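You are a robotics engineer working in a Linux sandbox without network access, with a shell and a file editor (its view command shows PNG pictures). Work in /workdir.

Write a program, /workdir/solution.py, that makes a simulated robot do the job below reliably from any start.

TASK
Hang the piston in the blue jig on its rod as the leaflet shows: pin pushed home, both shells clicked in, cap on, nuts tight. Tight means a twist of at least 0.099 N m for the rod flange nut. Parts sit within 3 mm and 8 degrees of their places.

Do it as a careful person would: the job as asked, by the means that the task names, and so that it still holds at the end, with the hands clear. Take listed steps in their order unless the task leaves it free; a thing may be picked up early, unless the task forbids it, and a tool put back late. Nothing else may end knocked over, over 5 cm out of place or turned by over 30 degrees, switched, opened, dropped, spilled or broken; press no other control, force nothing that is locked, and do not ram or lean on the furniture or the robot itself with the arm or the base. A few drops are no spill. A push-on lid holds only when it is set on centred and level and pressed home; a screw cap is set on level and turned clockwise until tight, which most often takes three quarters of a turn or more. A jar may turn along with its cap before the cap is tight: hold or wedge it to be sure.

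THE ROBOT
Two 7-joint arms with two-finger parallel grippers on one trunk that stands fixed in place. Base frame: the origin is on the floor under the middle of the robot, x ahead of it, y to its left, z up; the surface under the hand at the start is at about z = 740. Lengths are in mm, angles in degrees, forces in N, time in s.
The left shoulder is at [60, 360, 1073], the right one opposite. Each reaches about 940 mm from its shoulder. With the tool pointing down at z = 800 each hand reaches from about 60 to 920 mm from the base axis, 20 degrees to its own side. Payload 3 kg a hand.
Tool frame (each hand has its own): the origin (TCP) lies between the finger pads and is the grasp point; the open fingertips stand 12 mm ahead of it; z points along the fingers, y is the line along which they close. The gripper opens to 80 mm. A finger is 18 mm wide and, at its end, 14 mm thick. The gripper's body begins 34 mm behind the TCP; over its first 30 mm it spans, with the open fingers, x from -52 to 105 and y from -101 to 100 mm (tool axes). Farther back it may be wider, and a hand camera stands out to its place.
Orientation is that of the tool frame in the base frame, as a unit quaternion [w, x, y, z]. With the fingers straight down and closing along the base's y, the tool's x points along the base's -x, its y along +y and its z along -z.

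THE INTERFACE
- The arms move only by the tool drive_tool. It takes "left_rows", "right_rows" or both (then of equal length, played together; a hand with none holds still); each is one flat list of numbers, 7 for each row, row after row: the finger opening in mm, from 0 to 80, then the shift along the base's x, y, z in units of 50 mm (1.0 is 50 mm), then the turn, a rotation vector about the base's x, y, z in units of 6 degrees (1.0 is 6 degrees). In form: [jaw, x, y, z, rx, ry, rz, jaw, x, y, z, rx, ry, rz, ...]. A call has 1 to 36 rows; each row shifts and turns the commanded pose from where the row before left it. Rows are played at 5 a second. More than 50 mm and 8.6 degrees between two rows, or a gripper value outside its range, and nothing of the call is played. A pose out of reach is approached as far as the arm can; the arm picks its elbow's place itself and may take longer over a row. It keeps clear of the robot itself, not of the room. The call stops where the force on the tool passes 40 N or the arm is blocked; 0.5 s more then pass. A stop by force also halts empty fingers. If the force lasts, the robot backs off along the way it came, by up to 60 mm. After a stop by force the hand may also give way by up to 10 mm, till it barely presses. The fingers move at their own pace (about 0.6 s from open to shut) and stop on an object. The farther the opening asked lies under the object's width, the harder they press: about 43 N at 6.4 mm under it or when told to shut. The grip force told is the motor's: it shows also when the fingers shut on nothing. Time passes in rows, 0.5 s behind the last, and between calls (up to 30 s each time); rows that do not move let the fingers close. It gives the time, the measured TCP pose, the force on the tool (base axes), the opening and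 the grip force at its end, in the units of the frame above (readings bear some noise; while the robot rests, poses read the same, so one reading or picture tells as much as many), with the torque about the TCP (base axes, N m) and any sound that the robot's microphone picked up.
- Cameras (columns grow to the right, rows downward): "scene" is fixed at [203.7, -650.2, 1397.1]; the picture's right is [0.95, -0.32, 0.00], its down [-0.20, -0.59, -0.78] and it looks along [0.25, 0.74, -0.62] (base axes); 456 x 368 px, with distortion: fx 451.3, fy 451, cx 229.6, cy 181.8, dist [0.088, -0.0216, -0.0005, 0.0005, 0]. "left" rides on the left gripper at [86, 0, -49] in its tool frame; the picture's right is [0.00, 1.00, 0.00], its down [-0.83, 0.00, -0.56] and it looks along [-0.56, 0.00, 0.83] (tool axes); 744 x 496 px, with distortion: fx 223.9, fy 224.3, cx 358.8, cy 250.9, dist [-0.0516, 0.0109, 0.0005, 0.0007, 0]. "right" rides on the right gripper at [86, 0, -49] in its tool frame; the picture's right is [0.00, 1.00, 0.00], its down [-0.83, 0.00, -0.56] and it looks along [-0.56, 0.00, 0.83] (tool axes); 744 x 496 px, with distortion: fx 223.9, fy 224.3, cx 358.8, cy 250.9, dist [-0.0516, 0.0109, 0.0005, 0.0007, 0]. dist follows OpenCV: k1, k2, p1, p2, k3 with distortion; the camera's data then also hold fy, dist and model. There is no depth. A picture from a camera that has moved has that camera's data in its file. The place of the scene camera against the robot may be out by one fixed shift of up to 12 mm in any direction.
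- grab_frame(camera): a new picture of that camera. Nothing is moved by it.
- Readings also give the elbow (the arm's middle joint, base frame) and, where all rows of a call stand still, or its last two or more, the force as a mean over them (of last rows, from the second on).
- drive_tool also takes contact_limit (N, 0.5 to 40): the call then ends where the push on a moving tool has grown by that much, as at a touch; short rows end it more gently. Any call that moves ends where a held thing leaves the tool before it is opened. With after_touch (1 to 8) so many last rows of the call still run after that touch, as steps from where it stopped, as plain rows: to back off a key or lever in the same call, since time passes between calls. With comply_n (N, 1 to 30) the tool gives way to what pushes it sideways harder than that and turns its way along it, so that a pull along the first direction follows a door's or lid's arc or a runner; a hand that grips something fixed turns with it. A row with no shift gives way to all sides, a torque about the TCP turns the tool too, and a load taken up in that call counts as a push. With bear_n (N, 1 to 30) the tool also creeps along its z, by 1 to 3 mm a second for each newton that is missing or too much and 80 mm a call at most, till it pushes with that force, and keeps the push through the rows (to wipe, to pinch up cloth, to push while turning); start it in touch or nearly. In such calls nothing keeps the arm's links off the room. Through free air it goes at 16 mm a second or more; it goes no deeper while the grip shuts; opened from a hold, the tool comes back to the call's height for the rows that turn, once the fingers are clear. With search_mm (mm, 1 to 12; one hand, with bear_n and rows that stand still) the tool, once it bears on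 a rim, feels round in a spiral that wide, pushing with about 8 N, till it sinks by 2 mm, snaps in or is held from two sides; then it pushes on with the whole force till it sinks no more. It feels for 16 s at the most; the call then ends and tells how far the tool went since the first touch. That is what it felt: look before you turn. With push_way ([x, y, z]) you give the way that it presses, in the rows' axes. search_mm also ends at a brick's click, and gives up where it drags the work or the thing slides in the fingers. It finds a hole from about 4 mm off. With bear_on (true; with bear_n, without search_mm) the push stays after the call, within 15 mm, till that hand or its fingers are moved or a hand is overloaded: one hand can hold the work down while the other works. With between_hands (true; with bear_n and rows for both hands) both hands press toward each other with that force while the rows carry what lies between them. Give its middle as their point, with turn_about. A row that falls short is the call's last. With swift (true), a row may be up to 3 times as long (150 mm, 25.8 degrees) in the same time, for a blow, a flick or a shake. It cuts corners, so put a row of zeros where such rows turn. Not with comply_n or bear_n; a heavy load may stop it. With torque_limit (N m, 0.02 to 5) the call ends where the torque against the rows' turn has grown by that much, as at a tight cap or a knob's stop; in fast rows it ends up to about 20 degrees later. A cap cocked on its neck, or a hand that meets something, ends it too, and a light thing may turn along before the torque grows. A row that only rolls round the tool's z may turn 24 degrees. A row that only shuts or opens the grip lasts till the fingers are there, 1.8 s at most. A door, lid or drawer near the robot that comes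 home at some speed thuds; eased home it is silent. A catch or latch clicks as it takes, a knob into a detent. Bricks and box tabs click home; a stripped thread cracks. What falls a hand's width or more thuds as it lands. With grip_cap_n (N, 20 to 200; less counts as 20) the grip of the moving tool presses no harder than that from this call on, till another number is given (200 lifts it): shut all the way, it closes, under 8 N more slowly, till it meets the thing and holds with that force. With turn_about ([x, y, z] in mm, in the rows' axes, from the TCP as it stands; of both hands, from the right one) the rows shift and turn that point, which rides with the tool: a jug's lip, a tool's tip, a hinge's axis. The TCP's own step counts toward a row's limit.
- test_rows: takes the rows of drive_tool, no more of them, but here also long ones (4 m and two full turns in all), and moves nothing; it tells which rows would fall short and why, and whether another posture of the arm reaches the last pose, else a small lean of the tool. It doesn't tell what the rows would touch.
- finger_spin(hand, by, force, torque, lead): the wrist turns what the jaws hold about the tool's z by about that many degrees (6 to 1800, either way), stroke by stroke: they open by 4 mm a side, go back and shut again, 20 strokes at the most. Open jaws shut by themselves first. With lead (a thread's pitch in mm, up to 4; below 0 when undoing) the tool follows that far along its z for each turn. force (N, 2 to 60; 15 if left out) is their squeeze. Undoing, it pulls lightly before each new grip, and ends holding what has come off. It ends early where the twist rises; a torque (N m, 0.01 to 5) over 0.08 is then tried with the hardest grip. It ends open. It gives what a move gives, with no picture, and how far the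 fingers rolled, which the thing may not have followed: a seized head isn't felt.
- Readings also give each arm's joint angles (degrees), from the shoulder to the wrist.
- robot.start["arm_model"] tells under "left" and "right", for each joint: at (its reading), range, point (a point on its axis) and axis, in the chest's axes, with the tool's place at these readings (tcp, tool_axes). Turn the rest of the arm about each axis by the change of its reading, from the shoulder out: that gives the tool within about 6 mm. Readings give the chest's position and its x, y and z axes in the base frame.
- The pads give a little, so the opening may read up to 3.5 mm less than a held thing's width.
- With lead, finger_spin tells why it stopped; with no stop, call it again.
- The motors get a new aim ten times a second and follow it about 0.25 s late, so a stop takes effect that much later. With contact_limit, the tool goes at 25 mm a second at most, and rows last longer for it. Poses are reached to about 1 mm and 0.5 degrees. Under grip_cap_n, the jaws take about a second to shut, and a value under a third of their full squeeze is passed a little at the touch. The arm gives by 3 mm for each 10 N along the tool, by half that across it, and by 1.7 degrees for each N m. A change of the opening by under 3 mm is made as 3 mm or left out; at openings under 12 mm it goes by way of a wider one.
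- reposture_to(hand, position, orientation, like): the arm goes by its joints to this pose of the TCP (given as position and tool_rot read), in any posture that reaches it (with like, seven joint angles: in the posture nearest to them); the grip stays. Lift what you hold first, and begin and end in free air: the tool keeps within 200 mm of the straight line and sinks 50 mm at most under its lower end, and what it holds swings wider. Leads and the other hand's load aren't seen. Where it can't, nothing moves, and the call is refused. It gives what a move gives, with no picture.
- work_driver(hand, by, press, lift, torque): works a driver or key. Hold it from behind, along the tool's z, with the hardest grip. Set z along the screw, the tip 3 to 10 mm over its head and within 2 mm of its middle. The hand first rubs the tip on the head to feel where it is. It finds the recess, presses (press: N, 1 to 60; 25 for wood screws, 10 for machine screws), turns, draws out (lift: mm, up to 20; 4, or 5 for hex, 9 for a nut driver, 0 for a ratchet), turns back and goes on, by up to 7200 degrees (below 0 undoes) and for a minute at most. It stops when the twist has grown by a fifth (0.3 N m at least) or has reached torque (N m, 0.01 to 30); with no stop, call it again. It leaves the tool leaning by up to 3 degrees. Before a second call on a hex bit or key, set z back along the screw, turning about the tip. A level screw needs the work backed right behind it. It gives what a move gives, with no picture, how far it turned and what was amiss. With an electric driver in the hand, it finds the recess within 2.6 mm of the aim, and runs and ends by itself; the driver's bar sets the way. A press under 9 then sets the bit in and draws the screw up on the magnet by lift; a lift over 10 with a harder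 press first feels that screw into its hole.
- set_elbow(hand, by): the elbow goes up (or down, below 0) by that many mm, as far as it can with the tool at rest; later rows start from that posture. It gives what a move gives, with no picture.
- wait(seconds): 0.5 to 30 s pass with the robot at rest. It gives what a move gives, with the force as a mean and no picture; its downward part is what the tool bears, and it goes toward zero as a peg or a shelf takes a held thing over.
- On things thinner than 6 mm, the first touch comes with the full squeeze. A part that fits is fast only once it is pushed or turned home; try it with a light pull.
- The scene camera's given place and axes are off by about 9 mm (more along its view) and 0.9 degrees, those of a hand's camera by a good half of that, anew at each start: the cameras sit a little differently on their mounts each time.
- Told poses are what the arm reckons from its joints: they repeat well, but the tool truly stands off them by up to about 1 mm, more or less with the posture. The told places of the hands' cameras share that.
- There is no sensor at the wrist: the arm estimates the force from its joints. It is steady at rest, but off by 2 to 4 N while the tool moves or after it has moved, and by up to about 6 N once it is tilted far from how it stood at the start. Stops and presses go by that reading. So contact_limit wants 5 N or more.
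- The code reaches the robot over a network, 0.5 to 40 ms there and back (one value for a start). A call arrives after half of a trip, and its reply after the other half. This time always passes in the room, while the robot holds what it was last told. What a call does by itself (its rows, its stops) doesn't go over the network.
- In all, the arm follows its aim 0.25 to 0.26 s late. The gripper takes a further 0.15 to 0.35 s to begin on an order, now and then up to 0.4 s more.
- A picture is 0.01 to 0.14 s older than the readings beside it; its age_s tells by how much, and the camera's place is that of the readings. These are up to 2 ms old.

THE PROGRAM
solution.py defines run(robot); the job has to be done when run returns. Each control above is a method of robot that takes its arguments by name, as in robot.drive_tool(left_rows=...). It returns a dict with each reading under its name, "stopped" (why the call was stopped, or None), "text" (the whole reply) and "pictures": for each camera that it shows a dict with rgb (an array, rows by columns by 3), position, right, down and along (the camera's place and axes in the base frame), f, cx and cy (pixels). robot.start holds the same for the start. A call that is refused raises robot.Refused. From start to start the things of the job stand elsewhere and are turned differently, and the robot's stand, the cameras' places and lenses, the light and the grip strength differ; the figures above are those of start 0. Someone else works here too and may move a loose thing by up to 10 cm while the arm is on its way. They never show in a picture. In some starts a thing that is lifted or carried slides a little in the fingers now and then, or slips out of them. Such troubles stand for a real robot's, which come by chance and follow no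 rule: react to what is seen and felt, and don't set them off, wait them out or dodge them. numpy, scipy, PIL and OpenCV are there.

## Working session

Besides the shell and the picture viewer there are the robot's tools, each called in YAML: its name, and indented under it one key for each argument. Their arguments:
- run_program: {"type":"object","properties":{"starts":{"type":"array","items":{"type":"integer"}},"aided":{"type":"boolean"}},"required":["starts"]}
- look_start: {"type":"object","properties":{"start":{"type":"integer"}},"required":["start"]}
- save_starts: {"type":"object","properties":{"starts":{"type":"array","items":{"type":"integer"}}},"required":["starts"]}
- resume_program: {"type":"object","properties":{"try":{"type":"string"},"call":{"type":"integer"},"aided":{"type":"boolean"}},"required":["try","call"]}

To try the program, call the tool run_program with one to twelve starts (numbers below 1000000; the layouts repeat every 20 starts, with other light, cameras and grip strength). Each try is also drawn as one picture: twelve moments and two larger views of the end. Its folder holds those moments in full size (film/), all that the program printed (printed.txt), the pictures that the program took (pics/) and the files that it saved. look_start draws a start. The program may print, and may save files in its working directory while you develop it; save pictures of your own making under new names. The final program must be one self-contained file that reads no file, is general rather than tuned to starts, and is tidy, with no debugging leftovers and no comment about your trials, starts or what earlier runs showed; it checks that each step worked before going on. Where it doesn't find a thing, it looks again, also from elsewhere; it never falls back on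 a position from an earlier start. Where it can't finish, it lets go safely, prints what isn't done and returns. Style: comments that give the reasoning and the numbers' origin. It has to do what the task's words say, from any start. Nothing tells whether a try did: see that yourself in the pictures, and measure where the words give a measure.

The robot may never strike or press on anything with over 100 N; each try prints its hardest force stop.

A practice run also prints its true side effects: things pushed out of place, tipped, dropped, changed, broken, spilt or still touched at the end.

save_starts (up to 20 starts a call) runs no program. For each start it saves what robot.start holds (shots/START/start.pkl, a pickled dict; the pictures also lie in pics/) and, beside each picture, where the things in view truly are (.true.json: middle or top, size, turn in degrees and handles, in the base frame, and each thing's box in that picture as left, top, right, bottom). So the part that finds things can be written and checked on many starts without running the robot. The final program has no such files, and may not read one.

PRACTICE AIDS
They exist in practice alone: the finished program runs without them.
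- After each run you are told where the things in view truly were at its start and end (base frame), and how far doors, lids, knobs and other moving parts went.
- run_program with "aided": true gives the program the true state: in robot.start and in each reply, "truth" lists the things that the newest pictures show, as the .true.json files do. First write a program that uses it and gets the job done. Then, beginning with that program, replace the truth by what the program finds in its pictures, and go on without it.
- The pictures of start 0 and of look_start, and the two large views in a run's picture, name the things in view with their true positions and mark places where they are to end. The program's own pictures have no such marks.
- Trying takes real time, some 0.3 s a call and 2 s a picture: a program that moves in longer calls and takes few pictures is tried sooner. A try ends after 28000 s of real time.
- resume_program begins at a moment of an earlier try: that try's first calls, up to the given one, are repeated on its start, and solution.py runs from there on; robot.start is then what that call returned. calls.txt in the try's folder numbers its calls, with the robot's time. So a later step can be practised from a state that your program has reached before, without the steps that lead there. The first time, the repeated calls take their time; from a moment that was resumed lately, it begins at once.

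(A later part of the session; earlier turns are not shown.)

```bash
cd /workdir; sed -n 278,315p src/h_hands.py; sed -n 50,196p runs/042_start74/log.txt | cut -c1-170
```

```text
                views.append(arm.look())
        return views

    def look_around(self, point):
        """Pictures of a place from three sides, as near as there is room for."""
        views = []
        for heading in (0, 75, -75):
            tools, costs = [], []
            # A far place can only be seen from a hand that leans out, and so at a slant.
            for off, tilt, distance in product((0, -25, 25), (25, 5, -8, -25), (190, 250, 320)):
                aimed = with_camera_at(point, heading + off, tilt)
                along = aimed[:3, :3] @ (-0.56, 0, 0.83)
                tools.append(pose(-distance * along) @ aimed)
                costs.append(distance / 60 + abs(off) / 30 + max(-tilt, 0) / 8)
            option = self.easiest(self.scene.room(), np.array(tools), self.either(costs), 80, 80)
            if option:
                self.spread(option.arm, 80)
                self.travel(option.arm, option.tool, option.posture)
                views.append(option.arm.look())
        return views

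    def find(self, part):
        """Look for a lost part: in its seat, where it was lost, and all over the work place.

        From afar a small part shows faintly and other things may pass for it. So the likeliest
        places are seen from near, till one find is sure; else the best of them is taken.
        """
        scene, finds = self.scene, {0.0: None}

        def look(point, half, guess=None):
            if max(finds) < SURE:
                views, part.body = self.look_around(point), guess
                if merit := scene.locate(part, views, point, (half, half)):
                    finds[merit] = part.body
                part.body = None

        if part.lost_over_seat:
            look(np.r_[part.last[:2], part.seat.at(0)[2, 3]], 150)
=== make_room
 APPROACH first nut to_go [10. 21. 32.]
  LOOK_AROUND
   #39 t77 r repos [460.6, -72.2, 908.6] w 80.0 F [0.8, -2.1, 0.8] J [23, 7, 12, 135, 2, 42, 34]    
   view 14
   #41 t80 r repos [490.0, -110.8, 908.5] w 80.0 F [0.1, 2.0, 1.5] J [17, 8, 14, 135, -8, 41, -38]    
   view 15
   #43 t81 r drive [490.1, -110.8, 927.5] w 80.0 F [-0.6, 0.6, 1.4] J [16, 6, 14, 134, -7, 44, -39]    
   #44 t83 r repos [499.0, -105.5, 928.2] w 80.0 F [0.3, -2.1, 0.2] J [24, 7, 3, 133, 16, 44, 15] like [30, 7, -2, 133, 17, 44, 14]   
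   #45 t85 r repos [507.5, -98.8, 927.1] w 80.0 F [0.9, -1.4, 2.3] J [38, 7, -13, 134, 41, 42, 68] like [44, 7, -19, 134, 42, 42, 68]   
   #46 t86 r drive [507.5, -98.9, 853.0] w 80.0 F [1.3, -1.5, 2.1] J [41, 18, -14, 133, 53, 37, 57]    
   view 16
  locate first nut half (25, 25): [500.2, -72.7, 746.0] up [-0.0, -0.0, 1.0] score 0.50  TRUE-est [-0.2, -0.3, 0.0] tilt 0 yaw -171.0 
 DRAG first nut
  #48 t94 r drive [507.5, -99.3, 877.5] w 80.0 F [2.0, -0.3, 0.3] J [41, 14, -15, 134, 49, 38, 61]    
  #49 t95 r repos [455.8, -239.2, 905.8] w 80.0 F [2.8, 0.0, 0.1] J [35, -6, -21, 154, 30, 33, 44]    
  #50 t97 r repos [404.5, -378.7, 934.3] w 80.0 F [1.1, 0.6, 1.2] J [13, -23, -22, 165, 6, 37, 23]    
  #51 t98 r repos [352.6, -519.3, 962.4] w 80.0 F [0.0, 1.9, 1.1] J [-2, -32, -32, 164, -13, 46, -4]    
  #52 t100 r repos [300.4, -660.1, 990.4] w 80.0 F [1.4, 1.1, 0.3] J [-14, -28, -39, 154, -22, 50, -35]    
  #53 t101 l repos [323.4, 561.4, 980.2] w 80.0 F [0.7, 1.7, -0.2] J [-7, -35, -30, 162, -29, 54, -33]    
  #54 t102 l repos [347.2, 463.6, 970.4] w 80.0 F [-0.2, 0.3, -0.7] J [4, -36, -20, 167, -32, 55, -30]    
  #55 t104 l repos [370.7, 365.1, 961.0] w 80.0 F [0.0, 0.8, 0.2] J [18, -30, -10, 166, -33, 54, -26]    
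  #56 t105 l repos [395.3, 266.0, 951.4] w 80.0 F [0.1, -0.1, -0.1] J [30, -19, -3, 159, -36, 53, -26]    
  #57 t106 l repos [418.9, 168.0, 942.0] w 80.0 F [-0.4, 0.6, -0.1] J [35, -8, 3, 150, -40, 51, -31]    
  #58 t107 l repos [443.0, 69.5, 932.7] w 80.0 F [1.2, 1.4, 1.3] J [38, 4, 7, 138, -45, 50, -40]    
  #59 t109 l repos [489.8, -127.2, 913.5] w 80.0 F [0.0, 1.5, 0.4] J [48, 27, 7, 109, -53, 48, -68]    
  #60 t110 l drive [490.3, -127.8, 814.2] w 80.0 F [0.5, 1.5, 0.4] J [51, 38, 3, 106, -60, 42, -59]    
  view 17
  #62 t112 l drive [527.9, -121.0, 803.9] w 80.0 F [-0.2, 0.2, 1.1] J [51, 51, 3, 82, -37, 68, -46]    
  view 18
  locate first nut half (25, 25): [500.4, -72.6, 746.0] up [-0.0, -0.0, 1.0] score 0.51  TRUE-est [-0.4, -0.4, 0.0] tilt 0 yaw -171.0 
  #64 t116 l drive{'contact_limit': 8.0} [540.7, -98.0, 769.2] w 80.0 F [-0.3, -0.8, 2.3] J [49, 53, 2, 84, -39, 64, -45]    
  #65 t118 l drive{'contact_limit': 8.0} [541.2, -98.7, 766.5] w 80.0 F [0.0, 0.5, 2.6] J [49, 54, 2, 83, -38, 64, -46]  stopped in row 8 (left hand): the force on the to
  #66 t121 l drive{'bear_n': 5} [596.1, -120.6, 759.6] w 80.0 F [-0.4, 0.1, 0.7] J [48, 65, 2, 64, -37, 69, -52]    
  #67 t122 l drive [596.4, -121.2, 805.7] w 80.0 F [0.9, -0.6, -1.0] J [48, 59, 2, 67, -37, 72, -53]    
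  #68 t123 l drive [596.5, -121.2, 811.8] w 80.0 F [1.1, -0.4, -0.9] J [48, 58, 2, 67, -37, 72, -53]    
 LOOK_AROUND
  #69 t124 l drive [595.7, -121.0, 862.0] w 80.0 F [0.1, 1.2, -0.1] J [48, 53, 3, 69, -36, 75, -55]    
  #70 t126 l repos [590.0, -108.6, 860.9] w 80.0 F [0.7, 0.2, -0.7] J [40, 56, 6, 62, -14, 82, -10]    
  #71 t128 l repos [583.0, -95.4, 862.3] w 80.0 F [1.0, 0.6, 0.5] J [31, 54, 10, 66, 7, 81, 36]    
  #72 t128 l drive [583.3, -95.0, 857.2] w 80.0 F [0.7, 0.7, 2.2] J [31, 54, 10, 66, 7, 80, 36]    
  view 19
  #74 t130 l drive [583.2, -95.2, 931.8] w 80.0 F [0.2, 1.5, 0.0] J [30, 49, 10, 64, 7, 87, 37]    
  #75 t132 l repos [547.6, -1.0, 939.2] w 80.0 F [0.4, 0.3, 0.3] J [28, 29, 8, 96, 4, 73, 35]    
  #76 t133 l repos [512.7, 93.8, 946.9] w 80.0 F [-1.0, -0.9, 0.7] J [25, 13, 5, 118, 0, 64, 33]    
  #77 t135 l repos [477.3, 187.8, 954.2] w 80.0 F [-0.3, -1.1, 0.5] J [22, 0, 2, 135, -4, 58, 30]    
  #78 t136 l repos [441.9, 282.0, 961.6] w 80.0 F [1.6, -0.7, -0.2] J [17, -12, -3, 148, -8, 55, 23]    
  #79 t137 l repos [406.8, 376.1, 968.8] w 80.0 F [1.0, 0.1, 0.5] J [12, -23, -12, 157, -14, 54, 13]    
  #80 t139 l repos [371.3, 470.5, 975.4] w 80.0 F [0.8, 0.7, -0.3] J [3, -30, -22, 161, -20, 54, -1]    
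  #81 t140 l repos [335.7, 565.0, 982.5] w 80.0 F [0.8, -0.1, 0.3] J [-9, -32, -29, 160, -21, 52, -18]    
  #82 t141 l repos [300.1, 659.8, 990.5] w 80.0 F [2.8, 0.0, 0.2] J [-12, -28, -40, 154, -23, 51, -34]    
  #83 t142 r repos [365.4, -520.4, 957.0] w 80.0 F [-0.7, -0.3, 1.7] J [-6, -27, -20, 163, -25, 45, -30]    
  #84 t144 r repos [428.4, -384.5, 924.7] w 80.0 F [0.1, -0.1, 0.9] J [4, -15, -5, 159, -23, 39, -30]    
  #85 t146 r repos [492.7, -244.4, 891.7] w 80.0 F [-0.2, -0.3, 2.5] J [14, 3, 3, 145, -21, 37, -40]    
  #86 t147 r repos [556.8, -106.6, 860.5] w 80.0 F [-1.0, -0.6, 0.5] J [11, 22, 17, 124, -18, 38, -59]    
  view 20
  #88 t149 r drive [557.7, -106.8, 881.4] w 80.0 F [-0.6, -0.6, 2.2] J [10, 20, 18, 124, -17, 40, -60]    
  #89 t151 r repos [560.3, -113.8, 882.3] w 80.0 F [-0.1, -0.8, 1.3] J [19, 19, 5, 122, 13, 43, 2]    
  #90 t153 r repos [563.2, -122.2, 882.0] w 80.0 F [2.6, 0.2, 1.4] J [28, 18, -7, 125, 43, 42, 62]    
  #91 t154 r drive [563.5, -122.1, 857.3] w 80.0 F [1.5, -1.3, 1.4] J [27, 22, -6, 125, 45, 40, 60]    
  view 21
 locate first nut half (150, 150): NONE TRUE-est [12.1, -28.4, -4.0] tilt 0 yaw -69.0 (cpu 5s)
 SURVEY
  #93 t161 r repos [497.4, -256.4, 890.6] w 80.0 F [2.0, -0.8, 0.4] J [24, 3, -12, 147, 30, 33, 42]    
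  #94 t162 r repos [431.6, -391.1, 923.9] w 80.0 F [2.9, 0.5, 0.7] J [12, -16, -20, 160, 7, 34, 23]    
  #95 t164 r repos [365.4, -525.7, 956.6] w 80.0 F [0.9, 1.9, 1.6] J [-4, -28, -29, 163, -11, 43, -5]    
  #96 t165 r repos [300.0, -660.2, 989.6] w 80.0 F [1.3, -0.6, 0.8] J [-14, -27, -38, 154, -22, 50, -35]    
  #97 t167 l repos [338.9, 508.2, 978.5] w 80.0 F [0.7, 1.6, 1.4] J [-7, -35, -23, 164, -17, 54, -14]    
  #98 t169 l repos [377.3, 354.7, 967.2] w 80.0 F [-0.2, 2.0, 0.6] J [7, -28, -5, 162, -6, 54, 9]    
  #99 t170 l repos [415.8, 203.1, 955.7] w 80.0 F [0.5, 0.2, 0.1] J [17, -10, 6, 147, 3, 56, 23]    
  #100 t171 l repos [454.3, 50.2, 944.6] w 80.0 F [-0.2, -0.5, 1.4] J [23, 11, 12, 123, 10, 64, 29]    
  view 22
  #102 t174 l drive [454.3, 199.8, 944.3] w 80.0 F [-0.1, 2.4, 0.5] J [14, 0, 5, 136, 8, 63, 15]    
  view 23
  #104 t176 l repos [552.8, 155.3, 944.9] w 80.0 F [-1.2, 0.3, -0.3] J [17, 16, 9, 115, -14, 67, -26]    
  view 24
  #106 t178 l drive [500.8, 16.9, 949.6] w 80.0 F [0.6, 1.9, -0.9] J [27, 17, 18, 115, -31, 64, -47]    
  view 25
  #108 t181 l repos [554.6, 68.1, 970.9] w 80.0 F [0.6, 1.0, -0.5] J [19, 11, 12, 120, -3, 49, 3]    
  view 26
  #110 t183 l repos [491.2, 214.8, 975.5] w 80.0 F [-0.1, 1.3, 0.3] J [14, -8, 6, 143, -8, 46, 4]    
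  #111 t184 l repos [427.8, 363.3, 980.8] w 80.0 F [1.3, 0.5, -1.0] J [8, -24, -6, 158, -14, 46, -1]    
  #112 t186 l repos [363.3, 512.0, 985.2] w 80.0 F [0.7, -0.7, -0.3] J [-6, -33, -21, 163, -20, 49, -18]    
  #113 t187 l repos [299.6, 659.8, 990.1] w 80.0 F [1.9, 0.1, 0.7] J [-15, -27, -38, 154, -21, 50, -35]    
  #114 t188 r repos [338.6, -521.9, 978.5] w 80.0 F [0.9, -0.1, 2.5] J [-9, -34, -23, 163, -17, 53, -16]    
  #115 t189 r repos [377.0, -384.4, 967.4] w 80.0 F [0.2, -1.0, 1.8] J [4, -28, -8, 162, -7, 54, 3]    
  #116 t191 r repos [416.5, -246.9, 956.3] w 80.0 F [-0.7, -1.2, -0.3] J [14, -13, 3, 150, 3, 56, 17]    
  #117 t193 r repos [454.8, -109.4, 945.3] w 80.0 F [0.7, -1.7, 0.3] J [20, 6, 10, 129, 10, 63, 23]    
  view 27
  #119 t195 r drive [455.2, -258.4, 945.1] w 80.0 F [0.7, -1.7, 1.3] J [11, -2, 2, 139, 5, 63, 10]    
  view 28
  #121 t197 r repos [552.4, -213.0, 944.7] w 80.0 F [-1.7, -1.8, 2.2] J [14, 12, 6, 121, -16, 64, -30]    
  view 29
  #123 t199 r drive [501.0, -74.6, 949.4] w 80.0 F [0.3, 0.5, 0.9] J [24, 11, 16, 124, -31, 59, -51]    
  view 30
  #125 t201 r repos [554.8, -125.8, 970.7] w 80.0 F [1.1, 0.0, 0.8] J [16, 7, 9, 126, -1, 47, -4]    
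  view 31
 fixtures [('leaflet', '[662.0, 78.2, 740.0]', 0.65), ('tray', '[531.1, -427.5, 740.0]', 0.64), ('board', '[440.9, -188.0, 740.0]', 0.6)] (cpu 12s)
 locate first nut half (260, 360): NONE TRUE-est [40.5, -36.6, 7.0] tilt 90 yaw -119.0 (cpu 18s)
 LOOK_AROUND
  #127 t234 r drive [548.7, -87.7, 852.8] w 80.0 F [0.6, -0.3, 1.3] J [17, 32, 10, 106, 6, 66, 23]    
  view 32
  #129 t235 r drive [549.3, -88.1, 928.5] w 80.0 F [0.6, -0.4, 1.1] J [16, 25, 11, 104, 7, 74, 24]    
  #130 t237 r repos [510.9, -126.1, 927.9] w 80.0 F [0.0, -0.9, 1.9] J [11, 7, 17, 132, -8, 45, -41]    
  #131 t238 r drive [510.9, -125.9, 909.0] w 80.0 F [0.8, 0.1, 1.0] J [12, 10, 16, 133, -10, 42, -40]    
  view 33
  #133 t240 r repos [519.8, -119.9, 906.0] w 80.0 F [-0.4, -1.2, 0.7] J [24, 11, 0, 130, 17, 44, 12]    
  #134 t242 r repos [528.4, -113.6, 903.8] w 80.0 F [1.7, -0.7, -0.1] J [36, 12, -13, 132, 44, 42, 64]    
  #135 t243 r drive [527.8, -113.9, 853.8] w 80.0 F [1.0, -0.8, 2.1] J [34, 19, -11, 130, 50, 38, 57]    
  view 34
 locate first nut half (60, 60): [523.4, -86.3, 746.4] up [0.0, 1.0, 0.0] score 0.35  TRUE-est [-2.4, 0.3, 0.6] tilt 90 yaw -119.0 (cpu 4s)
 LOOK_AROUND
  #137 t249 r drive [528.2, -114.3, 927.9] w 80.0 F [2.3, 1.3, -0.5] J [36, 9, -13, 131, 40, 44, 67]    
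  #138 t250 r repos [450.7, 12.7, 928.3] w 80.0 F [2.0, -0.6, 1.8] J [35, 14, 3, 122, 26, 55, 56]    
  #139 t252 r repos [372.6, 138.0, 928.7] w 80.0 F [0.7, -1.8, 0.9] J [35, 26, 20, 105, 13, 66, 47]    
  #140 t253 r drive [373.0, 137.8, 853.7] w 80.0 F [1.2, -0.9, 3.0] J [36, 33, 18, 106, 12, 58, 45]    
  view 35
  #142 t255 r repos [342.7, 127.7, 855.9] w 80.0 F [1.3, -0.2, 1.9] J [32, 26, 29, 120, -20, 44, -1]    
  view 36
  #144 t256 r drive [342.5, 127.5, 880.9] w 80.0 F [-1.3, -0.4, 0.1] J [30, 24, 30, 120, -18, 46, -2]    
  #145 t257 r repos [392.9, 6.2, 904.6] w 80.0 F [0.7, 0.3, 0.4] J [23, 10, 27, 134, -16, 45, -5]    
  #146 t259 r repos [442.5, -113.9, 926.0] w 80.0 F [-1.9, -0.2, 1.5] J [16, 0, 20, 142, -16, 44, -9] like [20, 0, 15, 142, -16, 44, -9]   
  #147 t260 r repos [493.2, -235.0, 948.9] w 80.0 F [-0.4, 0.6, 1.5] J [8, -4, 12, 143, -17, 45, -15] like [14, -4, 5, 143, -18, 46, -14]   
  #148 t261 r repos [544.1, -357.4, 971.8] w 80.0 F [-1.8, 0.9, 1.8] J [0, -2, 4, 137, -20, 48, -19] like [8, -2, -4, 137, -20, 48, -18]   
  #149 t262 r repos [482.1, -431.6, 975.9] w 80.0 F [-0.6, 1.1, -0.3] J [4, -12, -10, 147, -22, 48, -17]    
  #150 t264 r repos [422.5, -508.2, 980.7] w 80.0 F [-0.4, 0.1, 1.2] J [-3, -20, -17, 154, -22, 48, -20]    
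  #151 t265 r repos [300.6, -659.6, 989.9] w 80.0 F [1.0, 0.3, 1.8] J [-14, -27, -38, 154, -22, 50, -35]    
  #152 t267 l repos [376.3, 538.9, 966.0] w 80.0 F [-0.3, 2.8, 0.0] J [-5, -23, -22, 157, -23, 50, -27]    
  #153 t268 l repos [452.3, 419.5, 942.8] w 80.0 F [-0.8, 1.9, 0.7] J [7, -9, -11, 149, -21, 52, -25]    
  #154 t270 l repos [402.3, 265.6, 898.2] w 80.0 F [-0.1, 1.0, 0.4] J [19, -6, 2, 153, -20, 50, -19]    
  #155 t271 l repos [351.8, 111.4, 852.7] w 80.0 F [0.0, 2.4, 0.1] J [24, 8, 20, 144, -20, 52, -15]    
  view 37
 locate first nut half (60, 60): [345.0, 138.0, 746.0] up [0.0, 0.0, 1.0] score 0.35  TRUE-est [176.0, -224.0, 1.0] tilt 90 yaw -119.0 (cpu 5s)
 LOOK_AROUND
  #157 t278 l repos [390.7, 117.4, 855.9] w 80.0 F [-0.1, 0.1, -0.7] J [20, 4, 15, 152, 4, 29, 32]    
  view 38
  #159 t280 l drive [389.9, 117.4, 878.5] w 80.0 F [0.6, 1.3, -0.8] J [20, 0, 16, 152, 6, 33, 31]    
  #160 t281 l repos [408.1, 143.7, 878.6] w 80.0 F [0.5, -0.2, 0.3] J [17, -1, 12, 154, 52, 32, 57] like [29, -1, 0, 154, 52, 32, 57]   
  #161 t282 l drive [408.0, 143.7, 853.2] w 80.0 F [1.4, 1.5, 1.3] J [17, 4, 12, 153, 56, 29, 53]    
  view 39
  #163 t283 l drive [407.6, 143.7, 878.4] w 80.0 F [0.6, 1.1, 0.4] J [17, -1, 12, 154, 52, 32, 57]    
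  #164 t285 l repos [402.8, 135.9, 877.9] w 80.0 F [1.5, 2.1, 0.2] J [18, 0, 13, 152, 22, 32, 11]    
  #165 t287 l repos [397.9, 127.6, 878.0] w 80.0 F [0.9, 1.5, 0.0] J [20, 0, 15, 152, -6, 32, -35] like [13, 0, 22, 152, -6, 32, -35]   
  #166 t288 l drive [398.1, 127.4, 856.0] w 80.0 F [0.8, 0.5, 0.7] J [20, 4, 15, 152, -9, 29, -33]    
  view 40
 locate first nut half (60, 60): NONE TRUE-est [120.4, -203.5, 1.0] tilt 90 yaw -119.0 (cpu 5s)
=== fit_rod
```

```bash
cd /workdir; cat src/i_job.py
```

```text
# ---------------------------------------------------------------------------------------------
# The job
# ---------------------------------------------------------------------------------------------

TRIES = 12          # for each step
PITCH = 1.25        # of the studs' M8 thread
THREAD = 7.0        # a nut slips over the stud's end till it is this far over the cap
TORQUE = 0.125      # N m: a quarter over the 0.099 asked for, as the wrist's reading is rough
BIG_END = shift(0, 0, ROD_LENGTH)
HOLLOW = 11.2       # this deep in a shell, the corners of shut fingertips are 4 mm over it
# The pin is home 2 mm inside the boss. With the jaws 28 mm open, the edge of one finger's tip fits
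# into the bore. In these poses (in the piston's frame) it is still 5 mm short of home.
PUSH_OPENING, PUSH_SHORT = 28, 5
PUSHES = np.array([shift(-PIN_LENGTH / 2 - PUSH_SHORT, 0, 0) @ ry(lean) @ TIP_EDGE
                   @ shift(0, side * (PUSH_OPENING / 2 + 6.5), 0)
                   for lean in (153, 148) for side in (1, -1)])
# The holes take a miss of about 0.6 mm. They are felt for on a golden spiral, out to 3.2 mm.
SPIRAL = np.vstack([arc(0.5 * np.sqrt(k), 137.5 * k, 0, 1) for k in range(1, 42)])


class Seat:
    """A part's place: its pose T in the frame of a host, and the way out of it from there.

    Along that way the part meets a rim at `rim` if it is off centre; it is fed in down to
    `stop`, and is in from `enough`. From the rim it is tried again at the shifts `tries`. Once
    it is let go it lies in one of the poses `lies` (from its place), most likely the first. In a
    seat that `hides` it, it is hard to see but can be felt.
    """

    def __init__(self, host, T, rim, stop, enough, way=(0, 0, 1), tries=SPIRAL,
                 lies=(np.eye(4),), hides=False):
        self.host, self.T, self.rim, self.stop, self.enough = host, T, rim, stop, enough
        self.own_way, self.free = np.array(way, float), rim + 12
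        self.lies, self.hides = lies, hides
        across = np.eye(3)[self.own_way == 0]
        self.tries = np.vstack([(0, 0), *tries]) @ across

    @property
    def way(self):
        return (self.host.T @ self.T)[:3, :3] @ self.own_way

    def at(self, distance):
        return pose(self.way * distance) @ self.host.T @ self.T

    def landings(self, part):
        return [Body(part.solid, self.at(0) @ T, SEATED, self.at(0)) for T in self.lies]

    def holds(self, part):
        if part.body is None or part.body.held:
            return False
        off = inv(self.at(0)) @ part.body.T
        out = off[:3, 3] @ self.own_way
        tilt = min(angle(off[:3, :3] @ twin[:3, :3] @ self.own_way, self.own_way)
                   for twin in part.kind.twins)
        return norm(off[:3, 3] - out * self.own_way) < 4 and out < self.enough + 2 and tilt < 15


class Job:
    def __init__(self, robot):
        self.rod, self.cap = Part("rod", ROD_KIND), Part("cap", CAP_KIND)
        self.pin = Part("pin", PIN_KIND)
        self.copper = Part("copper shell", SHELL_KIND, copper=True)
        self.silver = Part("silver shell", SHELL_KIND, copper=False)
        self.nuts = [Part("first nut", NUT_KIND), Part("second nut", NUT_KIND)]
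        # Large parts are looked for first, since their edges would mislead the search for small.
        self.scene = Scene([self.rod, self.cap, self.pin, self.copper, self.silver, *self.nuts])
        self.hands = Hands(robot, self.scene)
        self.rolled = dict.fromkeys(self.nuts, 0.0)     # how far each nut has been turned
        self.steps = [
            ("find the jig and the parts", self.look_over),
            ("move the parts that lie close to the jig", self.make_room),
            ("stand the rod in the piston", self.fit_rod),
            ("push the pin home", self.fit_pin),
            ("click the copper shell into the rod", self.fit_copper),
            ("click the silver shell into the cap", self.fit_silver),
            ("put the cap on", self.fit_cap),
            ("tighten the first nut", partial(self.fit_nut, self.nuts[0], -STUD_Y)),
            ("turn the piston square again", self.square_up),
            ("tighten the second nut", partial(self.fit_nut, self.nuts[1], STUD_Y)),
            ("turn the piston square again", self.square_up),
            ("take the hands clear", self.stand_back),
        ]

    def run(self):
        for k, (_, step) in enumerate(self.steps):
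            if not self.attempt(step):
                self.attempt(self.stand_back)
                print("Not done:", "; ".join(name for name, _ in self.steps[k:-1]) or "hands clear")
                return
        print("Done: pin home, both shells clicked in, cap on, both nuts tight.")

    def attempt(self, step, tries=None):
        hands = self.hands
        hands.chosen, hands.failed = None, []
        hands.sounds.clear()
        for _ in range(tries or TRIES):
            try:
                hands.recover()
                step()
                return True
            except Setback as setback:
                print(f"Setback: {setback}")
                if hands.chosen:
                    hands.failed.append(hands.chosen)
        return False

    # ----- what all parts have in common -----

    def route_to(self, part, seat):
        """What it costs to reach the seat with each grip and arm, and so from each way of lying."""
        kind, finals, lowest = part.kind, {}, max(seat.stop, 0)
        i = np.flatnonzero(kind.final)
        efforts = self.hands.efforts(self.hands.arms, self.scene.room(part.body),
                                     seat.at(lowest) @ kind.grips[i], kind.width[i],
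                                     kind.width[i] + LET_GO, seat.way * (seat.free - lowest))
        for arm, (effort, _) in efforts.items():
            costs = np.full(len(kind.grips), np.inf)
            costs[i] = effort
            finals[arm] = kind.any_twin(costs)
        to_go, after = kind.route(np.min(list(finals.values()), 0))
        if not np.isfinite(to_go).any():
            self.hands.failed.clear()
            raise Setback(f"there is no room to fit the {part.name}")
        return Route(to_go, finals, after, lambda T: False)

    def sight(self, host, views):
        """Fit the host anew, from the posture in which the hand will work on it."""
        loose, screens = host is self.cap.body, self.scene.bodies(host)
        if host.solid is PISTON:    # little of it shows behind the hand, so the jig has to help
            jig, bore = self.scene.fixed["jig"], (0, 0, BORE_HEIGHT)
            both = Body(JIG.joined(PISTON, bore), jig.T, (1, 1, 0.3, 0.01, 0.01, 0.3))
            host.T = pose(apply(refit(both, views, self.scene.bodies(host, jig)).T, bore), host.T)
        found = refit(host, views, screens, NUDGES[:3] * loose)
        if found.score < SURE:      # between the posts the work can turn by 5 degrees either way
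            turned = refit(host, views, screens, [(0, 0, 0, 0, 0, a) for a in (5, 10)])
            if turned.score > min(found.score + 0.1, SURE):
                found = turned
        if found.score > DOUBTFUL:
            host.T = found.T
        elif loose:
            self.cap.lose()
            raise Setback("the cap is not where it was left")
        elif found.score < DOUBTFUL / 2:
            raise Setback("the work does not stand in the jig as it did")

    def bring(self, part, seat):
        """Bring the part into its seat. Returns the arm that holds it (None if it lay there)."""
        hands = self.hands
        part.seat = seat
        if seat.holds(part):
            return None
        arm = hands.fetch(part, self.route_to(part, seat), lambda: seat.holds(part))
        if arm is None:
            return None
        twins, lowest = part.kind.twins, max(seat.stop, 0)
        option = hands.choose(f"fit the {part.name}", self.scene.room(),
                              seat.at(lowest) @ twins @ arm.grip, {arm: 0}, arm.width,
                              arm.width + LET_GO, seat.way * (seat.free - lowest))

        def tool_at(distance):
            return seat.at(distance) @ twins[option.index] @ inv(part.body.T)

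        def is_in():
            return (arm.tool[:3, 3] - tool_at(0)[:3, 3]) @ seat.way < seat.enough

        views = hands.inspect(arm, tool_at(seat.free), option.posture, seat.at(seat.rim)[:3, 3])
        if not hands.check_grip(arm, views):
            raise Setback(f"the {part.name} hangs askew in the fingers")
        self.sight(seat.host, views)
        arm.way_out = tool_at(seat.free)
        arm.glide(arm.way_out)
        for aside in seat.tries @ seat.at(0)[:3, :3].T:
            arm.creep(pose(aside) @ tool_at(seat.rim + 3))
            # The arm stops 0.25 s late: slowly over the rim, lest the part turn in the fingers.
            if not arm.creep(pose(aside) @ tool_at(max(seat.rim - 9, seat.stop)), 6, step=0.7):
                arm.creep(pose(aside) @ tool_at(seat.stop), step=2.5)
            if is_in():
                return arm
        raise Setback(f"the {part.name} would not go in")

    def place(self, part, seat):
        """Bring the part into its seat and leave it there."""
        arm = self.bring(part, seat)
        if arm:
            self.hands.let_go(arm, seat.landings(part)[0])
        return arm

    def bear_on(self, purpose, host, tools, opening, way, without=None):
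        """Bring an empty hand, seeing the host on the way, to `way` off one of these tool poses.

        The poses are in the host's frame. Returns the arm, that pose in the base frame, and the
        pictures.
        """
        option = self.hands.choose(purpose, self.scene.room(without), host.T @ np.array(tools),
                                   self.hands.either(), opening, opening, way)
        arm = option.arm
        self.hands.spread(arm, opening)
        views = self.hands.inspect(arm, pose(way) @ option.tool, option.posture, option.tool[:3, 3])
        self.sight(host, views)
        goal = host.T @ tools[option.index]
        arm.way_out = pose(way) @ goal
        arm.glide(arm.way_out)
        return arm, goal, views

    # ----- the steps -----

    def look_over(self):
        scene, hands = self.scene, self.hands
        for arm in hands.arms:
            arm.glide(raised(arm.aim, scene.floor + 70))
            arm.set_jaw(80)
            arm.mount.T = mount_from_pads(arm.look())
        for arm, y in zip(hands.arms * 2, (80, -80, 280, -280)):
            hands.travel(arm, with_camera_at((520, y, 1170), 0, 20))
            if scene.find_jig(arm.look()):
                views = hands.survey()
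                if scene.calibrate(views):
                    scene.take_stock(views)
                    return
        raise Setback("the jig was not found")

    def make_room(self):
        """Move the parts that the standing rod would hem in, or that bar the way to the pin."""
        scene, hands = self.scene, self.hands
        fixed, piston = list(scene.fixed.values()), scene.fixed["piston"]
        later = Room(scene.floor, [Body(ROD.joined(CAP, BIG_END[:3, 3]), piston.T), *fixed])

        def move(part):
            def ready(T):
                room = Room(scene.floor, [Body(part.solid, T), *fixed])
                return hands.best_grip(part, T, route, ANY_WAY, room=later) and hands.easiest(
                    room, piston.T @ PUSHES, hands.either(), PUSH_OPENING, PUSH_OPENING,
                    np.array([-35, 0, 0]))

            finals = np.where(part.kind.final, 0, np.inf)
            to_go, after = part.kind.route(finals)
            route = Route(to_go, hands.either(finals), after, None)
            hands.lay_out(part, to_go, after, ready)

        for part in scene.loose:
            if part.body and part is not self.rod:
                # A part that stays where it is gets another chance when its turn comes.
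                self.attempt(partial(move, part), tries=3)

    def fit_rod(self):
        # The small end comes to stand on the piston's floor, its bore 0.5 mm under the piston's.
        piston = self.scene.fixed["piston"]
        # Between the bosses it has only 0.4 mm of play either way, so the tries lie close.
        tries = [(side * x, 0) for x in np.arange(0.35, 4, 0.35) for side in (1, -1)]
        arm = self.place(self.rod, Seat(piston, shift(0, 0, -0.5), rim=29, stop=-4, enough=2.5,
                                        tries=tries))
        rod = Body(ROD, piston.T, (1, 1, 0.3, 0.3, 0.3, 2), piston.T, BIG_END[:3, 3])
        if arm:
            rod = refit(rod, [arm.look()], self.scene.bodies(self.rod.body))
            if rod.score < DOUBTFUL:
                self.rod.lose()
                raise Setback("the rod does not stand in the piston")
        self.scene.loose.remove(self.rod)
        self.scene.fixed["rod"] = rod

    def fit_pin(self):
        # The fingers can carry the pin to 21 mm from home, where it is well into the small end.
        piston = self.scene.fixed["piston"]
        seat = Seat(piston, np.eye(4), rim=58, stop=21, enough=25, way=(-1, 0, 0),
                    lies=[shift(-out, 0, 0) for out in (21, 28, 35, 42)])
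        self.place(self.pin, seat)
        arm, goal, _ = self.bear_on("push the pin", piston, PUSHES, PUSH_OPENING, seat.way * 35,
                                    self.pin.body)
        for force in (12, 25):
            arm.creep(pose(-seat.way * (PUSH_SHORT + 6)) @ goal, force, step=2)
            left = (arm.tool[:3, 3] - goal[:3, 3]) @ seat.way + PUSH_SHORT
            if left < 1.5:
                break
        arm.withdraw()
        if left > 2.5:
            raise Setback("the pin sticks")
        self.scene.loose.remove(self.pin)

    def press_tools(self, T):
        """Shut fingertips in a shell's hollow: upright, or tilted to pass under the studs."""
        tools = [DOWN @ shift(0, 0, -12.2)] + [
            shift(2, 0, 0) @ ry(-130) @ TIP_EDGE @ rz(camera) for camera in (0, 180)]
        return np.array([T @ shift(0, 0, -HOLLOW) @ rz(side) @ tool
                         for side in (0, 180) for tool in tools])

    def shell_seat(self, host, T, rim):
        # The shell is let go 7.3 mm high, with the fingertips 1 mm over the joint face.
        lies = [shift(x, 0, 1) @ rx(roll) for x in (0, 4, -4) for roll in (0, 22, -22, 45, -45)]
        return Seat(host, T, rim, stop=SHELL_OVERLAP + 1.8, enough=11.5, tries=circle(1.5, n=4),
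                    lies=lies, hides=True)

    def clicked(self):
        return any("snap" in sound for sound in self.hands.sounds)

    def press(self, shell, seat, forces):
        arm, goal, views = self.bear_on(f"press the {shell.name}", seat.host,
                                        self.press_tools(seat.T), 0, UP, shell.body)
        # A shell that lies rolled or askew jams. So the fingertips, spread to cover both its ends,
        # first feel whether one stands over the joint face; the pictures then tell which.
        arm.set_jaw(19)
        arm.creep(shift(0, 0, HOLLOW + 1) @ goal, 6, step=1.5)
        if arm.tool[2, 3] - goal[2, 3] > HOLLOW + 4:
            rolled = [body for body, T in zip(seat.landings(shell), seat.lies) if T[2, 2] < 1]
            screens = self.scene.bodies(shell.body)
            shell.body = max((settle(body, views, screens) for body in rolled),
                             key=lambda body: body.score)
        else:
            shell.body = seat.landings(shell)[0]
            arm.glide(shift(0, 0, HOLLOW + 6) @ goal)
            arm.set_jaw(0)
            for force in forces:
                if not self.clicked():
                    arm.creep(shift(0, 0, -22) @ goal, force, step=2)
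        arm.withdraw()

    def line_up(self, shell, seat):
        """Shut the pads on the faces of the bore, which pushes back a shell that stands out."""
        tools = [seat.T @ twin @ grip.T for twin in HALF_TURN
                 for grip in grips((0, 18, -3), "x", [180, 210, 240, 255, 270], 7, 22)]
        arm, goal, _ = self.bear_on(f"line the {shell.name} up", seat.host, tools, 54, UP,
                                    shell.body)
        if not arm.creep(goal):
            arm.set_jaw(0)
            arm.set_jaw(34)
        arm.withdraw()

    def click_in(self, shell, seat):
        if not self.clicked():
            self.place(shell, seat)
            self.press(shell, seat, (12, 22, 30))
        if not self.clicked():
            self.line_up(shell, seat)
            self.press(shell, seat, (12, 24, 30, 36))
        if not self.clicked():
            if seat.holds(shell):
                shell.lose()
            raise Setback(f"the {shell.name} did not click")
        self.scene.loose.remove(shell)

    def fit_copper(self):
        rod = self.scene.fixed["rod"]
        self.click_in(self.copper, self.shell_seat(rod, BIG_END, rim=STUD_LENGTH + 10))
        rod.solid = rod.solid.joined(SHELL, BIG_END[:3, 3])

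    def fit_silver(self):
        cap, hands = self.cap, self.hands

        def ready(T):
            """The cap lies bore up on the bench, with room to lay the shell in and to press it."""
            if T[2, 2] > -0.995 or T[2, 3] > self.scene.floor + CAP_HEIGHT + 2:
                return False
            room = self.scene.room(cap.body, self.silver.body)
            laying = shift(0, 0, SHELL_OVERLAP + 2) @ T @ rx(180) @ SHELL_KIND.grips[:4]
            options = [hands.easiest(room, tools, hands.either(), 0, 30)
                       for tools in (laying, self.press_tools(T @ rx(180)))]
            return all(option and option.cost < 4.5 for option in options)

        hands.lay_out(cap, *CAP_KIND.route(np.inf, home=BORE_UP), ready)
        self.click_in(self.silver, self.shell_seat(cap.body, rx(180), rim=SADDLE))
        cap.solid = cap.body.solid = CAP.joined(shell_solid(-1))

    def fit_cap(self):
        rod = self.scene.fixed["rod"]
        self.place(self.cap, Seat(rod, BIG_END, rim=STUD_LENGTH, stop=-4, enough=2.5))
        self.scene.loose.remove(self.cap)
        rod.solid = rod.solid.joined(self.cap.solid, BIG_END[:3, 3])

    def fit_nut(self, nut, y):
        rod = self.scene.fixed["rod"]
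        T = BIG_END @ shift(0, y, CAP_HEIGHT)
        seat = Seat(rod, T, rim=STUD_LENGTH - CAP_HEIGHT, stop=3, enough=8.8,
                    lies=[shift(0, 0, z) for z in (THREAD, THREAD / 2, 0)], hides=True)
        tools = T @ NUT_KIND.grips[NUT_KIND.final]

        def height():
            """The tool's height over its last place: 1 mm more, to keep the tips off the cap."""
            return shift(0, 0, max(THREAD - self.rolled[nut] * PITCH / 360, 1))

        arm = self.bring(nut, seat)
        if arm:
            self.rolled[nut], nut.body, arm.part = 0.0, seat.landings(nut)[0], None
        else:
            arm, goal, _ = self.bear_on("turn the nut", rod, height() @ tools, 24, UP / 2, nut.body)
            arm.creep(goal)
        # The tool does not follow the thread well by itself, so it is set lower between turns.
        for _ in range(8):
            stopped = arm.call("finger_spin", hand=arm.side, by=600, torque=TORQUE, lead=PITCH)
            self.rolled[nut] += arm.readings.pop("fingers rolled", 0)
            arm.aim, arm.jaw = arm.tool, arm.width
            gone = arm.width < 18       # the jaws end 8 mm wider than what they held
            if stopped or gone:
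                break
            arm.creep(shift(0, 0, (rod.T @ height() @ tools[0] - arm.aim)[2, 3]) @ arm.aim)
        arm.set_jaw(24)
        arm.way_out = pose(UP) @ arm.aim
        arm.withdraw()
        if gone or not stopped:
            nut.lose()
        # A twist that rises before four fifths of the thread are run down is not the seat's.
        run_down = self.rolled[nut] * PITCH / 360 >= 0.8 * THREAD
        if gone or "torque asked for" not in stopped or not run_down:
            raise Setback(f"the {nut.name} is not tight ({stopped[:80]})")
        self.scene.loose.remove(nut)
        rod.solid = rod.solid.joined(NUT, T[:3, 3])

    def square_up(self):
        """Tightening turns the work till the rod meets the posts. Flat pads turn it back."""
        rod, jig = self.scene.fixed["rod"], self.scene.fixed["jig"]
        tools = [BIG_END @ shift(0, 0, CAP_HEIGHT + 3) @ rz(side) @ DOWN for side in (90, -90)]
        arm, goal, _ = self.bear_on("turn the piston back", rod, tools, 40, UP)
        back = rz(-turn_of(inv(jig.T) @ rod.T)[2])
        goal = pose(goal[:3, 3], back @ goal)
        if arm.creep(goal):
            raise Setback("the fingers met the cap")
        arm.set_jaw(0)
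        arm.set_jaw(40)
        arm.withdraw()
        rod.T = rod.T @ back

    def stand_back(self):
        for arm in self.hands.arms:
            self.hands.park(arm)


def run(robot):
    Job(robot).run()
```

```bash
cd /workdir; cat dev/crop.py; cat src/b_models.py; ls runs/042_start74/*first_nut*
```

```text
# crop.py RUN name half_mm views...: enlarged crops round a thing's true place (no overlay)
exec(open('/workdir/dev/common.py').read())
r,name,half=sys.argv[1],sys.argv[2],float(sys.argv[3]); ims=[]; S=int(os.environ.get('S',260)); near=eval(os.environ.get('NEAR','None'))
for n in map(int,sys.argv[4:]):
    v=rview(r,n); raw=cv2.imread(f'{rundir(r)}/v{n:03d}.jpg')
    c=[np.array(t['centre']) for t in v.truth if name in t['name']]
    if near is not None: c=[x for x in c if norm(x-near)<70] or [np.array(near,float)]
    if not c: continue
    c=min(c,key=lambda x:norm(x-v.camera[:3,3])); uv=v.project(c[None])[0]; s=S/2/(half*v.focal[0]/norm(c-v.camera[:3,3]))
    M=np.array([[-s,0,S/2+s*uv[0]],[0,-s,S/2+s*uv[1]]]); im=cv2.warpAffine(raw,M,(S,S),flags=cv2.INTER_CUBIC)
    im=np.clip(im*(200/np.percentile(im,95)),0,255).astype(np.uint8); cv2.putText(im,str(n),(4,14),0,0.5,(0,255,255)); ims.append(im)
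cols=min(4,len(ims))
while len(ims)%cols: ims.append(ims[0]*0)
cv2.imwrite('/workdir/dev/v.png',np.vstack([np.hstack(ims[i:i+cols]) for i in range(0,len(ims),cols)]))


# ---------------------------------------------------------------------------------------------
# The things of the job. Their sizes were measured in close pictures from several sides.
# In each part's frame x runs along its bore and z points up as it is fitted.
# ---------------------------------------------------------------------------------------------

BORE_HEIGHT = 43.0      # the piston's pin bore over the bench
ROD_LENGTH = 112.0      # small end to big end, centre to centre
SADDLE = 22.5           # radius of the big end's bore, and of the shells' backs
LINING = 20.4           # a shell's inner radius
STUD_Y, STUD_LENGTH = 30.0, 38.5
CAP_HEIGHT, NUT_HEIGHT, PIN_LENGTH = 28.0, 12.0, 56.0
BOSS_FACE = 30.0        # from the piston's axis to the outer faces of its bosses


def jig_solid():
    """Origin on the bench under the piston's axis."""
    post = np.array([[39.7, 10], [49, 10], [49, 151.8], [43, 151.8], [39.7, 147.7]])
    bolts = [Prism(2, 10, 13, circle(5, (x, y), 8), drawn=False)
             for x in (-45, 45) for y in (-55, 55)]
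    return Solid(Prism(2, 1.5, 10, rect(-55.1, 55.1, -65.1, 65.1), floor=True),
                 Prism(0, -8, 8, post), Prism(0, -8, 8, post * (-1, 1)),
                 Prism(2, 10, 18, circle(38.3, n=20), drawn=False), *bolts, grain=7)


def piston_solid():
    """Crown down; origin in the middle of the pin bore."""
    boss = np.vstack([arc(14.3, 0, 180, 11), [[-16, -15], [16, -15]]]), circle(9.2, n=20)
    skirt = np.vstack([arc(36, 44.3, 135.7, 9), arc(32.3, 135.7, 44.3, 9)])
    webs = [Prism(2, -15, 14, rect(x - 1.5, x + 1.5, y - 6, y + 6), drawn=False)
            for x in (-23.5, 23.5) for y in (-20, 20)]
    return Solid(Prism(0, 12, BOSS_FACE, *boss), Prism(0, -BOSS_FACE, -12, *boss),
                 Prism(2, -15, 23, skirt), Prism(2, -15, 23, -skirt),
                 Prism(2, -31, -14.5, circle(36, n=20), drawn=False), *webs, grain=7)


def rod_solid():
    """Origin in the small end."""
    top = ROD_LENGTH
    fork = mirrored(np.vstack([arc(SADDLE, -90, 0, 7, (0, top)), [
        [38.5, top], [38.5, top - 20], [21.3, top - 26.7], [11.3, top - 42]]]))
    flange = np.array([[11.3, top - 42], [8.1, 11], [5.6, 12.3], [8.8, top - 42]])
    web = mirrored([[10, top - 42], [7, 11.5]])
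    studs = [Prism(2, top, top + STUD_LENGTH - 1, circle(3.8, (0, y), 16))
             for y in (-STUD_Y, STUD_Y)]
    return Solid(Prism(0, -11, 11, fork), Prism(0, -10.7, 10.7, circle(13.5), circle(9.3)),
                 Prism(0, -7, 7, flange), Prism(0, -7, 7, flange * (-1, 1)),
                 Prism(0, -2, 2, web, drawn=False), *studs, grain=7)


def cap_solid():
    """Origin in the middle of its joint face."""
    side = mirrored(np.vstack([arc(SADDLE, 90, 0, 7), [[38.5, 0], [38.5, CAP_HEIGHT]]]))
    rims = [np.c_[circle(4.7, (0, y), 16), np.full(16, z)]
            for y in (-STUD_Y, STUD_Y) for z in (0, CAP_HEIGHT)]
    return Solid(Prism(0, -11, 11, side), grain=6,
                 lines=np.vstack([np.stack([rim, np.roll(rim, 1, 0)], 1) for rim in rims]))


def board_solid():
    """Origin on the bench under its middle; two V cradles at its -y end, pin rails at +y."""
    wedge = np.array([[4, 8], [26, 8], [26, 22]])
    cradles = [Prism(0, x - 5, x + 5, wedge * (s, 1) + (-35, 0))
               for x in (-22, 22) for s in (-1, 1)]
    rails = [Prism(2, 8, 13, rect(-15, 15, y - 1.5, y + 1.5), drawn=False, floor=True)
             for y in (29, 51)]
    return Solid(Prism(2, 0.5, 8, rect(-40, 40, -75, 75), floor=True), *cradles, *rails, grain=7)


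def leaflet_solid():
    """Origin on the bench under its foot. Its rim and the frame printed in it are matched."""
    rim = np.array([[151, -210, 265], [0, -210, 3], [0, 210, 3], [151, 210, 265]])
    printed = np.array([[139, -203, 244], [3.5, -203, 9], [3.5, 203, 9], [139, 203, 244]])
    stand = Prism(1, -209, 209, np.array([[1, 0], [190, 0], [160, 265], [153, 265]]), drawn=False)
    return Solid(stand, grain=20,
                 lines=np.vstack([np.stack([c[:-1], c[1:]], 1) for c in (rim, printed)]))


def shell_solid(side):
    """Origin on its axis, hollow side up (side 1) or down. Its ends stop 2 degrees short."""
    wall = np.vstack([arc(SADDLE - 0.1, -178, -2, 13), arc(LINING, -2, -178, 13)])
    return Solid(Prism(0, -9, 9, wall * side))


JIG, PISTON, ROD, CAP = jig_solid(), piston_solid(), rod_solid(), cap_solid()
BOARD, LEAFLET, SHELL = board_solid(), leaflet_solid(), shell_solid(1)
PIN_ON_BOARD = shift(0, 40, 17)
TRAY = Solid(Prism(2, 0, 30, rect(-55, 55, -60, 60), rect(-52, 52, -57, 57)), grain=10)
# The next work place along the bench, seen from the jig: a leaflet, a jig and flat parts.
NEIGHBOUR = Solid(Prism(2, 0, 270, rect(200, 420, -800, -405), drawn=False),
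                  Prism(2, 0, 140, rect(-100, 200, -700, -530), drawn=False),
                  Prism(2, 0, 8, rect(-210, -90, -700, -490), drawn=False), grain=30)
PIN = Solid(Prism(0, -27.7, 27.7, circle(8.9), circle(5.3)), grain=7)
# A nut's origin is in the middle of its flange's face. Along y it measures 13 mm between the
# jaws and when it lies on its side, though that is where its hexagon shows two corners.
NUT = Solid(Prism(2, 2.7, NUT_HEIGHT, arc(7.4, 30, 330, 6), circle(4, n=16)),
            Prism(2, 0, 2.7, circle(7.6, n=16), circle(4, n=16)))
NUT.skin = Prism(2, 0, NUT_HEIGHT, circle(7.4, n=6)).skin(6)


def hand_solid(opening):
    """The fingers and the front of the gripper in the tool frame, as things that hide others."""
    finger = np.array([[-0.5, 10], [14.5, 10], [15, -7], [26.5, -22], [26.5, -34], [8.5, -34],
                       [8.5, -20], [14, -19], [7, -7], [-0.5, -7]]) + (opening / 2, 0)
    return Solid(*[Prism(0, -9.5, 9.5, finger * (s, 1), drawn=False) for s in (-1, 1)],
                 Prism(2, -60, -33, rect(-25, 25, -104, 104), drawn=False))


def pad_solid(opening):
    """The sharp borders of the dark finger pads, in the tool frame."""
    far, toe = (-8.45, 7.9, -5.8), (7.5, 9.45, 10.15)
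    lines = np.array([(far, (8.45, 8.05, -5.6)), (far, (-8.45, 0.5, -5.8)),
                      (toe, (8.45, 9.15, -5.6)), (toe, (7.5, 0.5, 10.15))]) + (0, opening / 2, 0)
    return Solid(lines=np.vstack([lines, lines * (1, -1, 1)]))
runs/042_start74/s013_loc_first_nut.pkl
runs/042_start74/s016_loc_first_nut.pkl
runs/042_start74/s018_loc_first_nut.pkl
runs/042_start74/s021_loc_first_nut.pkl
runs/042_start74/s031_loc_first_nut.pkl
runs/042_start74/s034_loc_first_nut.pkl
runs/042_start74/s037_loc_first_nut.pkl
runs/042_start74/s040_loc_first_nut.pkl
runs/042_start74/s115_loc_first_nut.pkl
runs/042_start74/s118_loc_first_nut.pkl
runs/042_start74/s128_loc_first_nut.pkl
runs/042_start74/s131_loc_first_nut.pkl
runs/042_start74/s134_loc_first_nut.pkl
runs/042_start74/s144_loc_first_nut.pkl
runs/042_start74/s147_loc_first_nut.pkl
runs/042_start74/s150_loc_first_nut.pkl
runs/042_start74/s153_loc_first_nut.pkl
runs/042_start74/s163_loc_first_nut.pkl
runs/042_start74/s166_loc_first_nut.pkl
runs/042_start74/s169_loc_first_nut.pkl
runs/042_start74/s172_loc_first_nut.pkl
runs/042_start74/s175_loc_first_nut.pkl
runs/042_start74/s185_loc_first_nut.pkl
runs/042_start74/s188_loc_first_nut.pkl
runs/042_start74/s191_loc_first_nut.pkl
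runs/042_start74/s201_loc_first_nut.pkl
runs/042_start74/s204_loc_first_nut.pkl
runs/042_start74/s207_loc_first_nut.pkl
runs/042_start74/s210_loc_first_nut.pkl
runs/042_start74/s220_loc_first_nut.pkl
runs/042_start74/s223_loc_first_nut.pkl
runs/042_start74/s226_loc_first_nut.pkl
runs/042_start74/s229_loc_first_nut.pkl
runs/042_start74/s232_loc_first_nut.pkl
runs/042_start74/s242_loc_first_nut.pkl
runs/042_start74/s245_loc_first_nut.pkl
runs/042_start74/s248_loc_first_nut.pkl
runs/042_start74/s258_loc_first_nut.pkl
runs/042_start74/s261_loc_first_nut.pkl
runs/042_start74/s264_loc_first_nut.pkl
runs/042_start74/s267_loc_first_nut.pkl
runs/042_start74/s270_loc_first_nut.pkl
runs/042_start74/s280_loc_first_nut.pkl
runs/042_start74/s283_loc_first_nut.pkl
runs/042_start74/s286_loc_first_nut.pkl
runs/042_start74/s289_loc_first_nut.pkl
runs/042_start74/s299_loc_first_nut.pkl
runs/042_start74/s302_loc_first_nut.pkl
runs/042_start74/s305_loc_first_nut.pkl
runs/042_start74/s308_loc_first_nut.pkl
runs/042_start74/s311_loc_first_nut.pkl
runs/042_start74/s321_loc_first_nut.pkl
runs/042_start74/s324_loc_first_nut.pkl
runs/042_start74/s327_loc_first_nut.pkl
```

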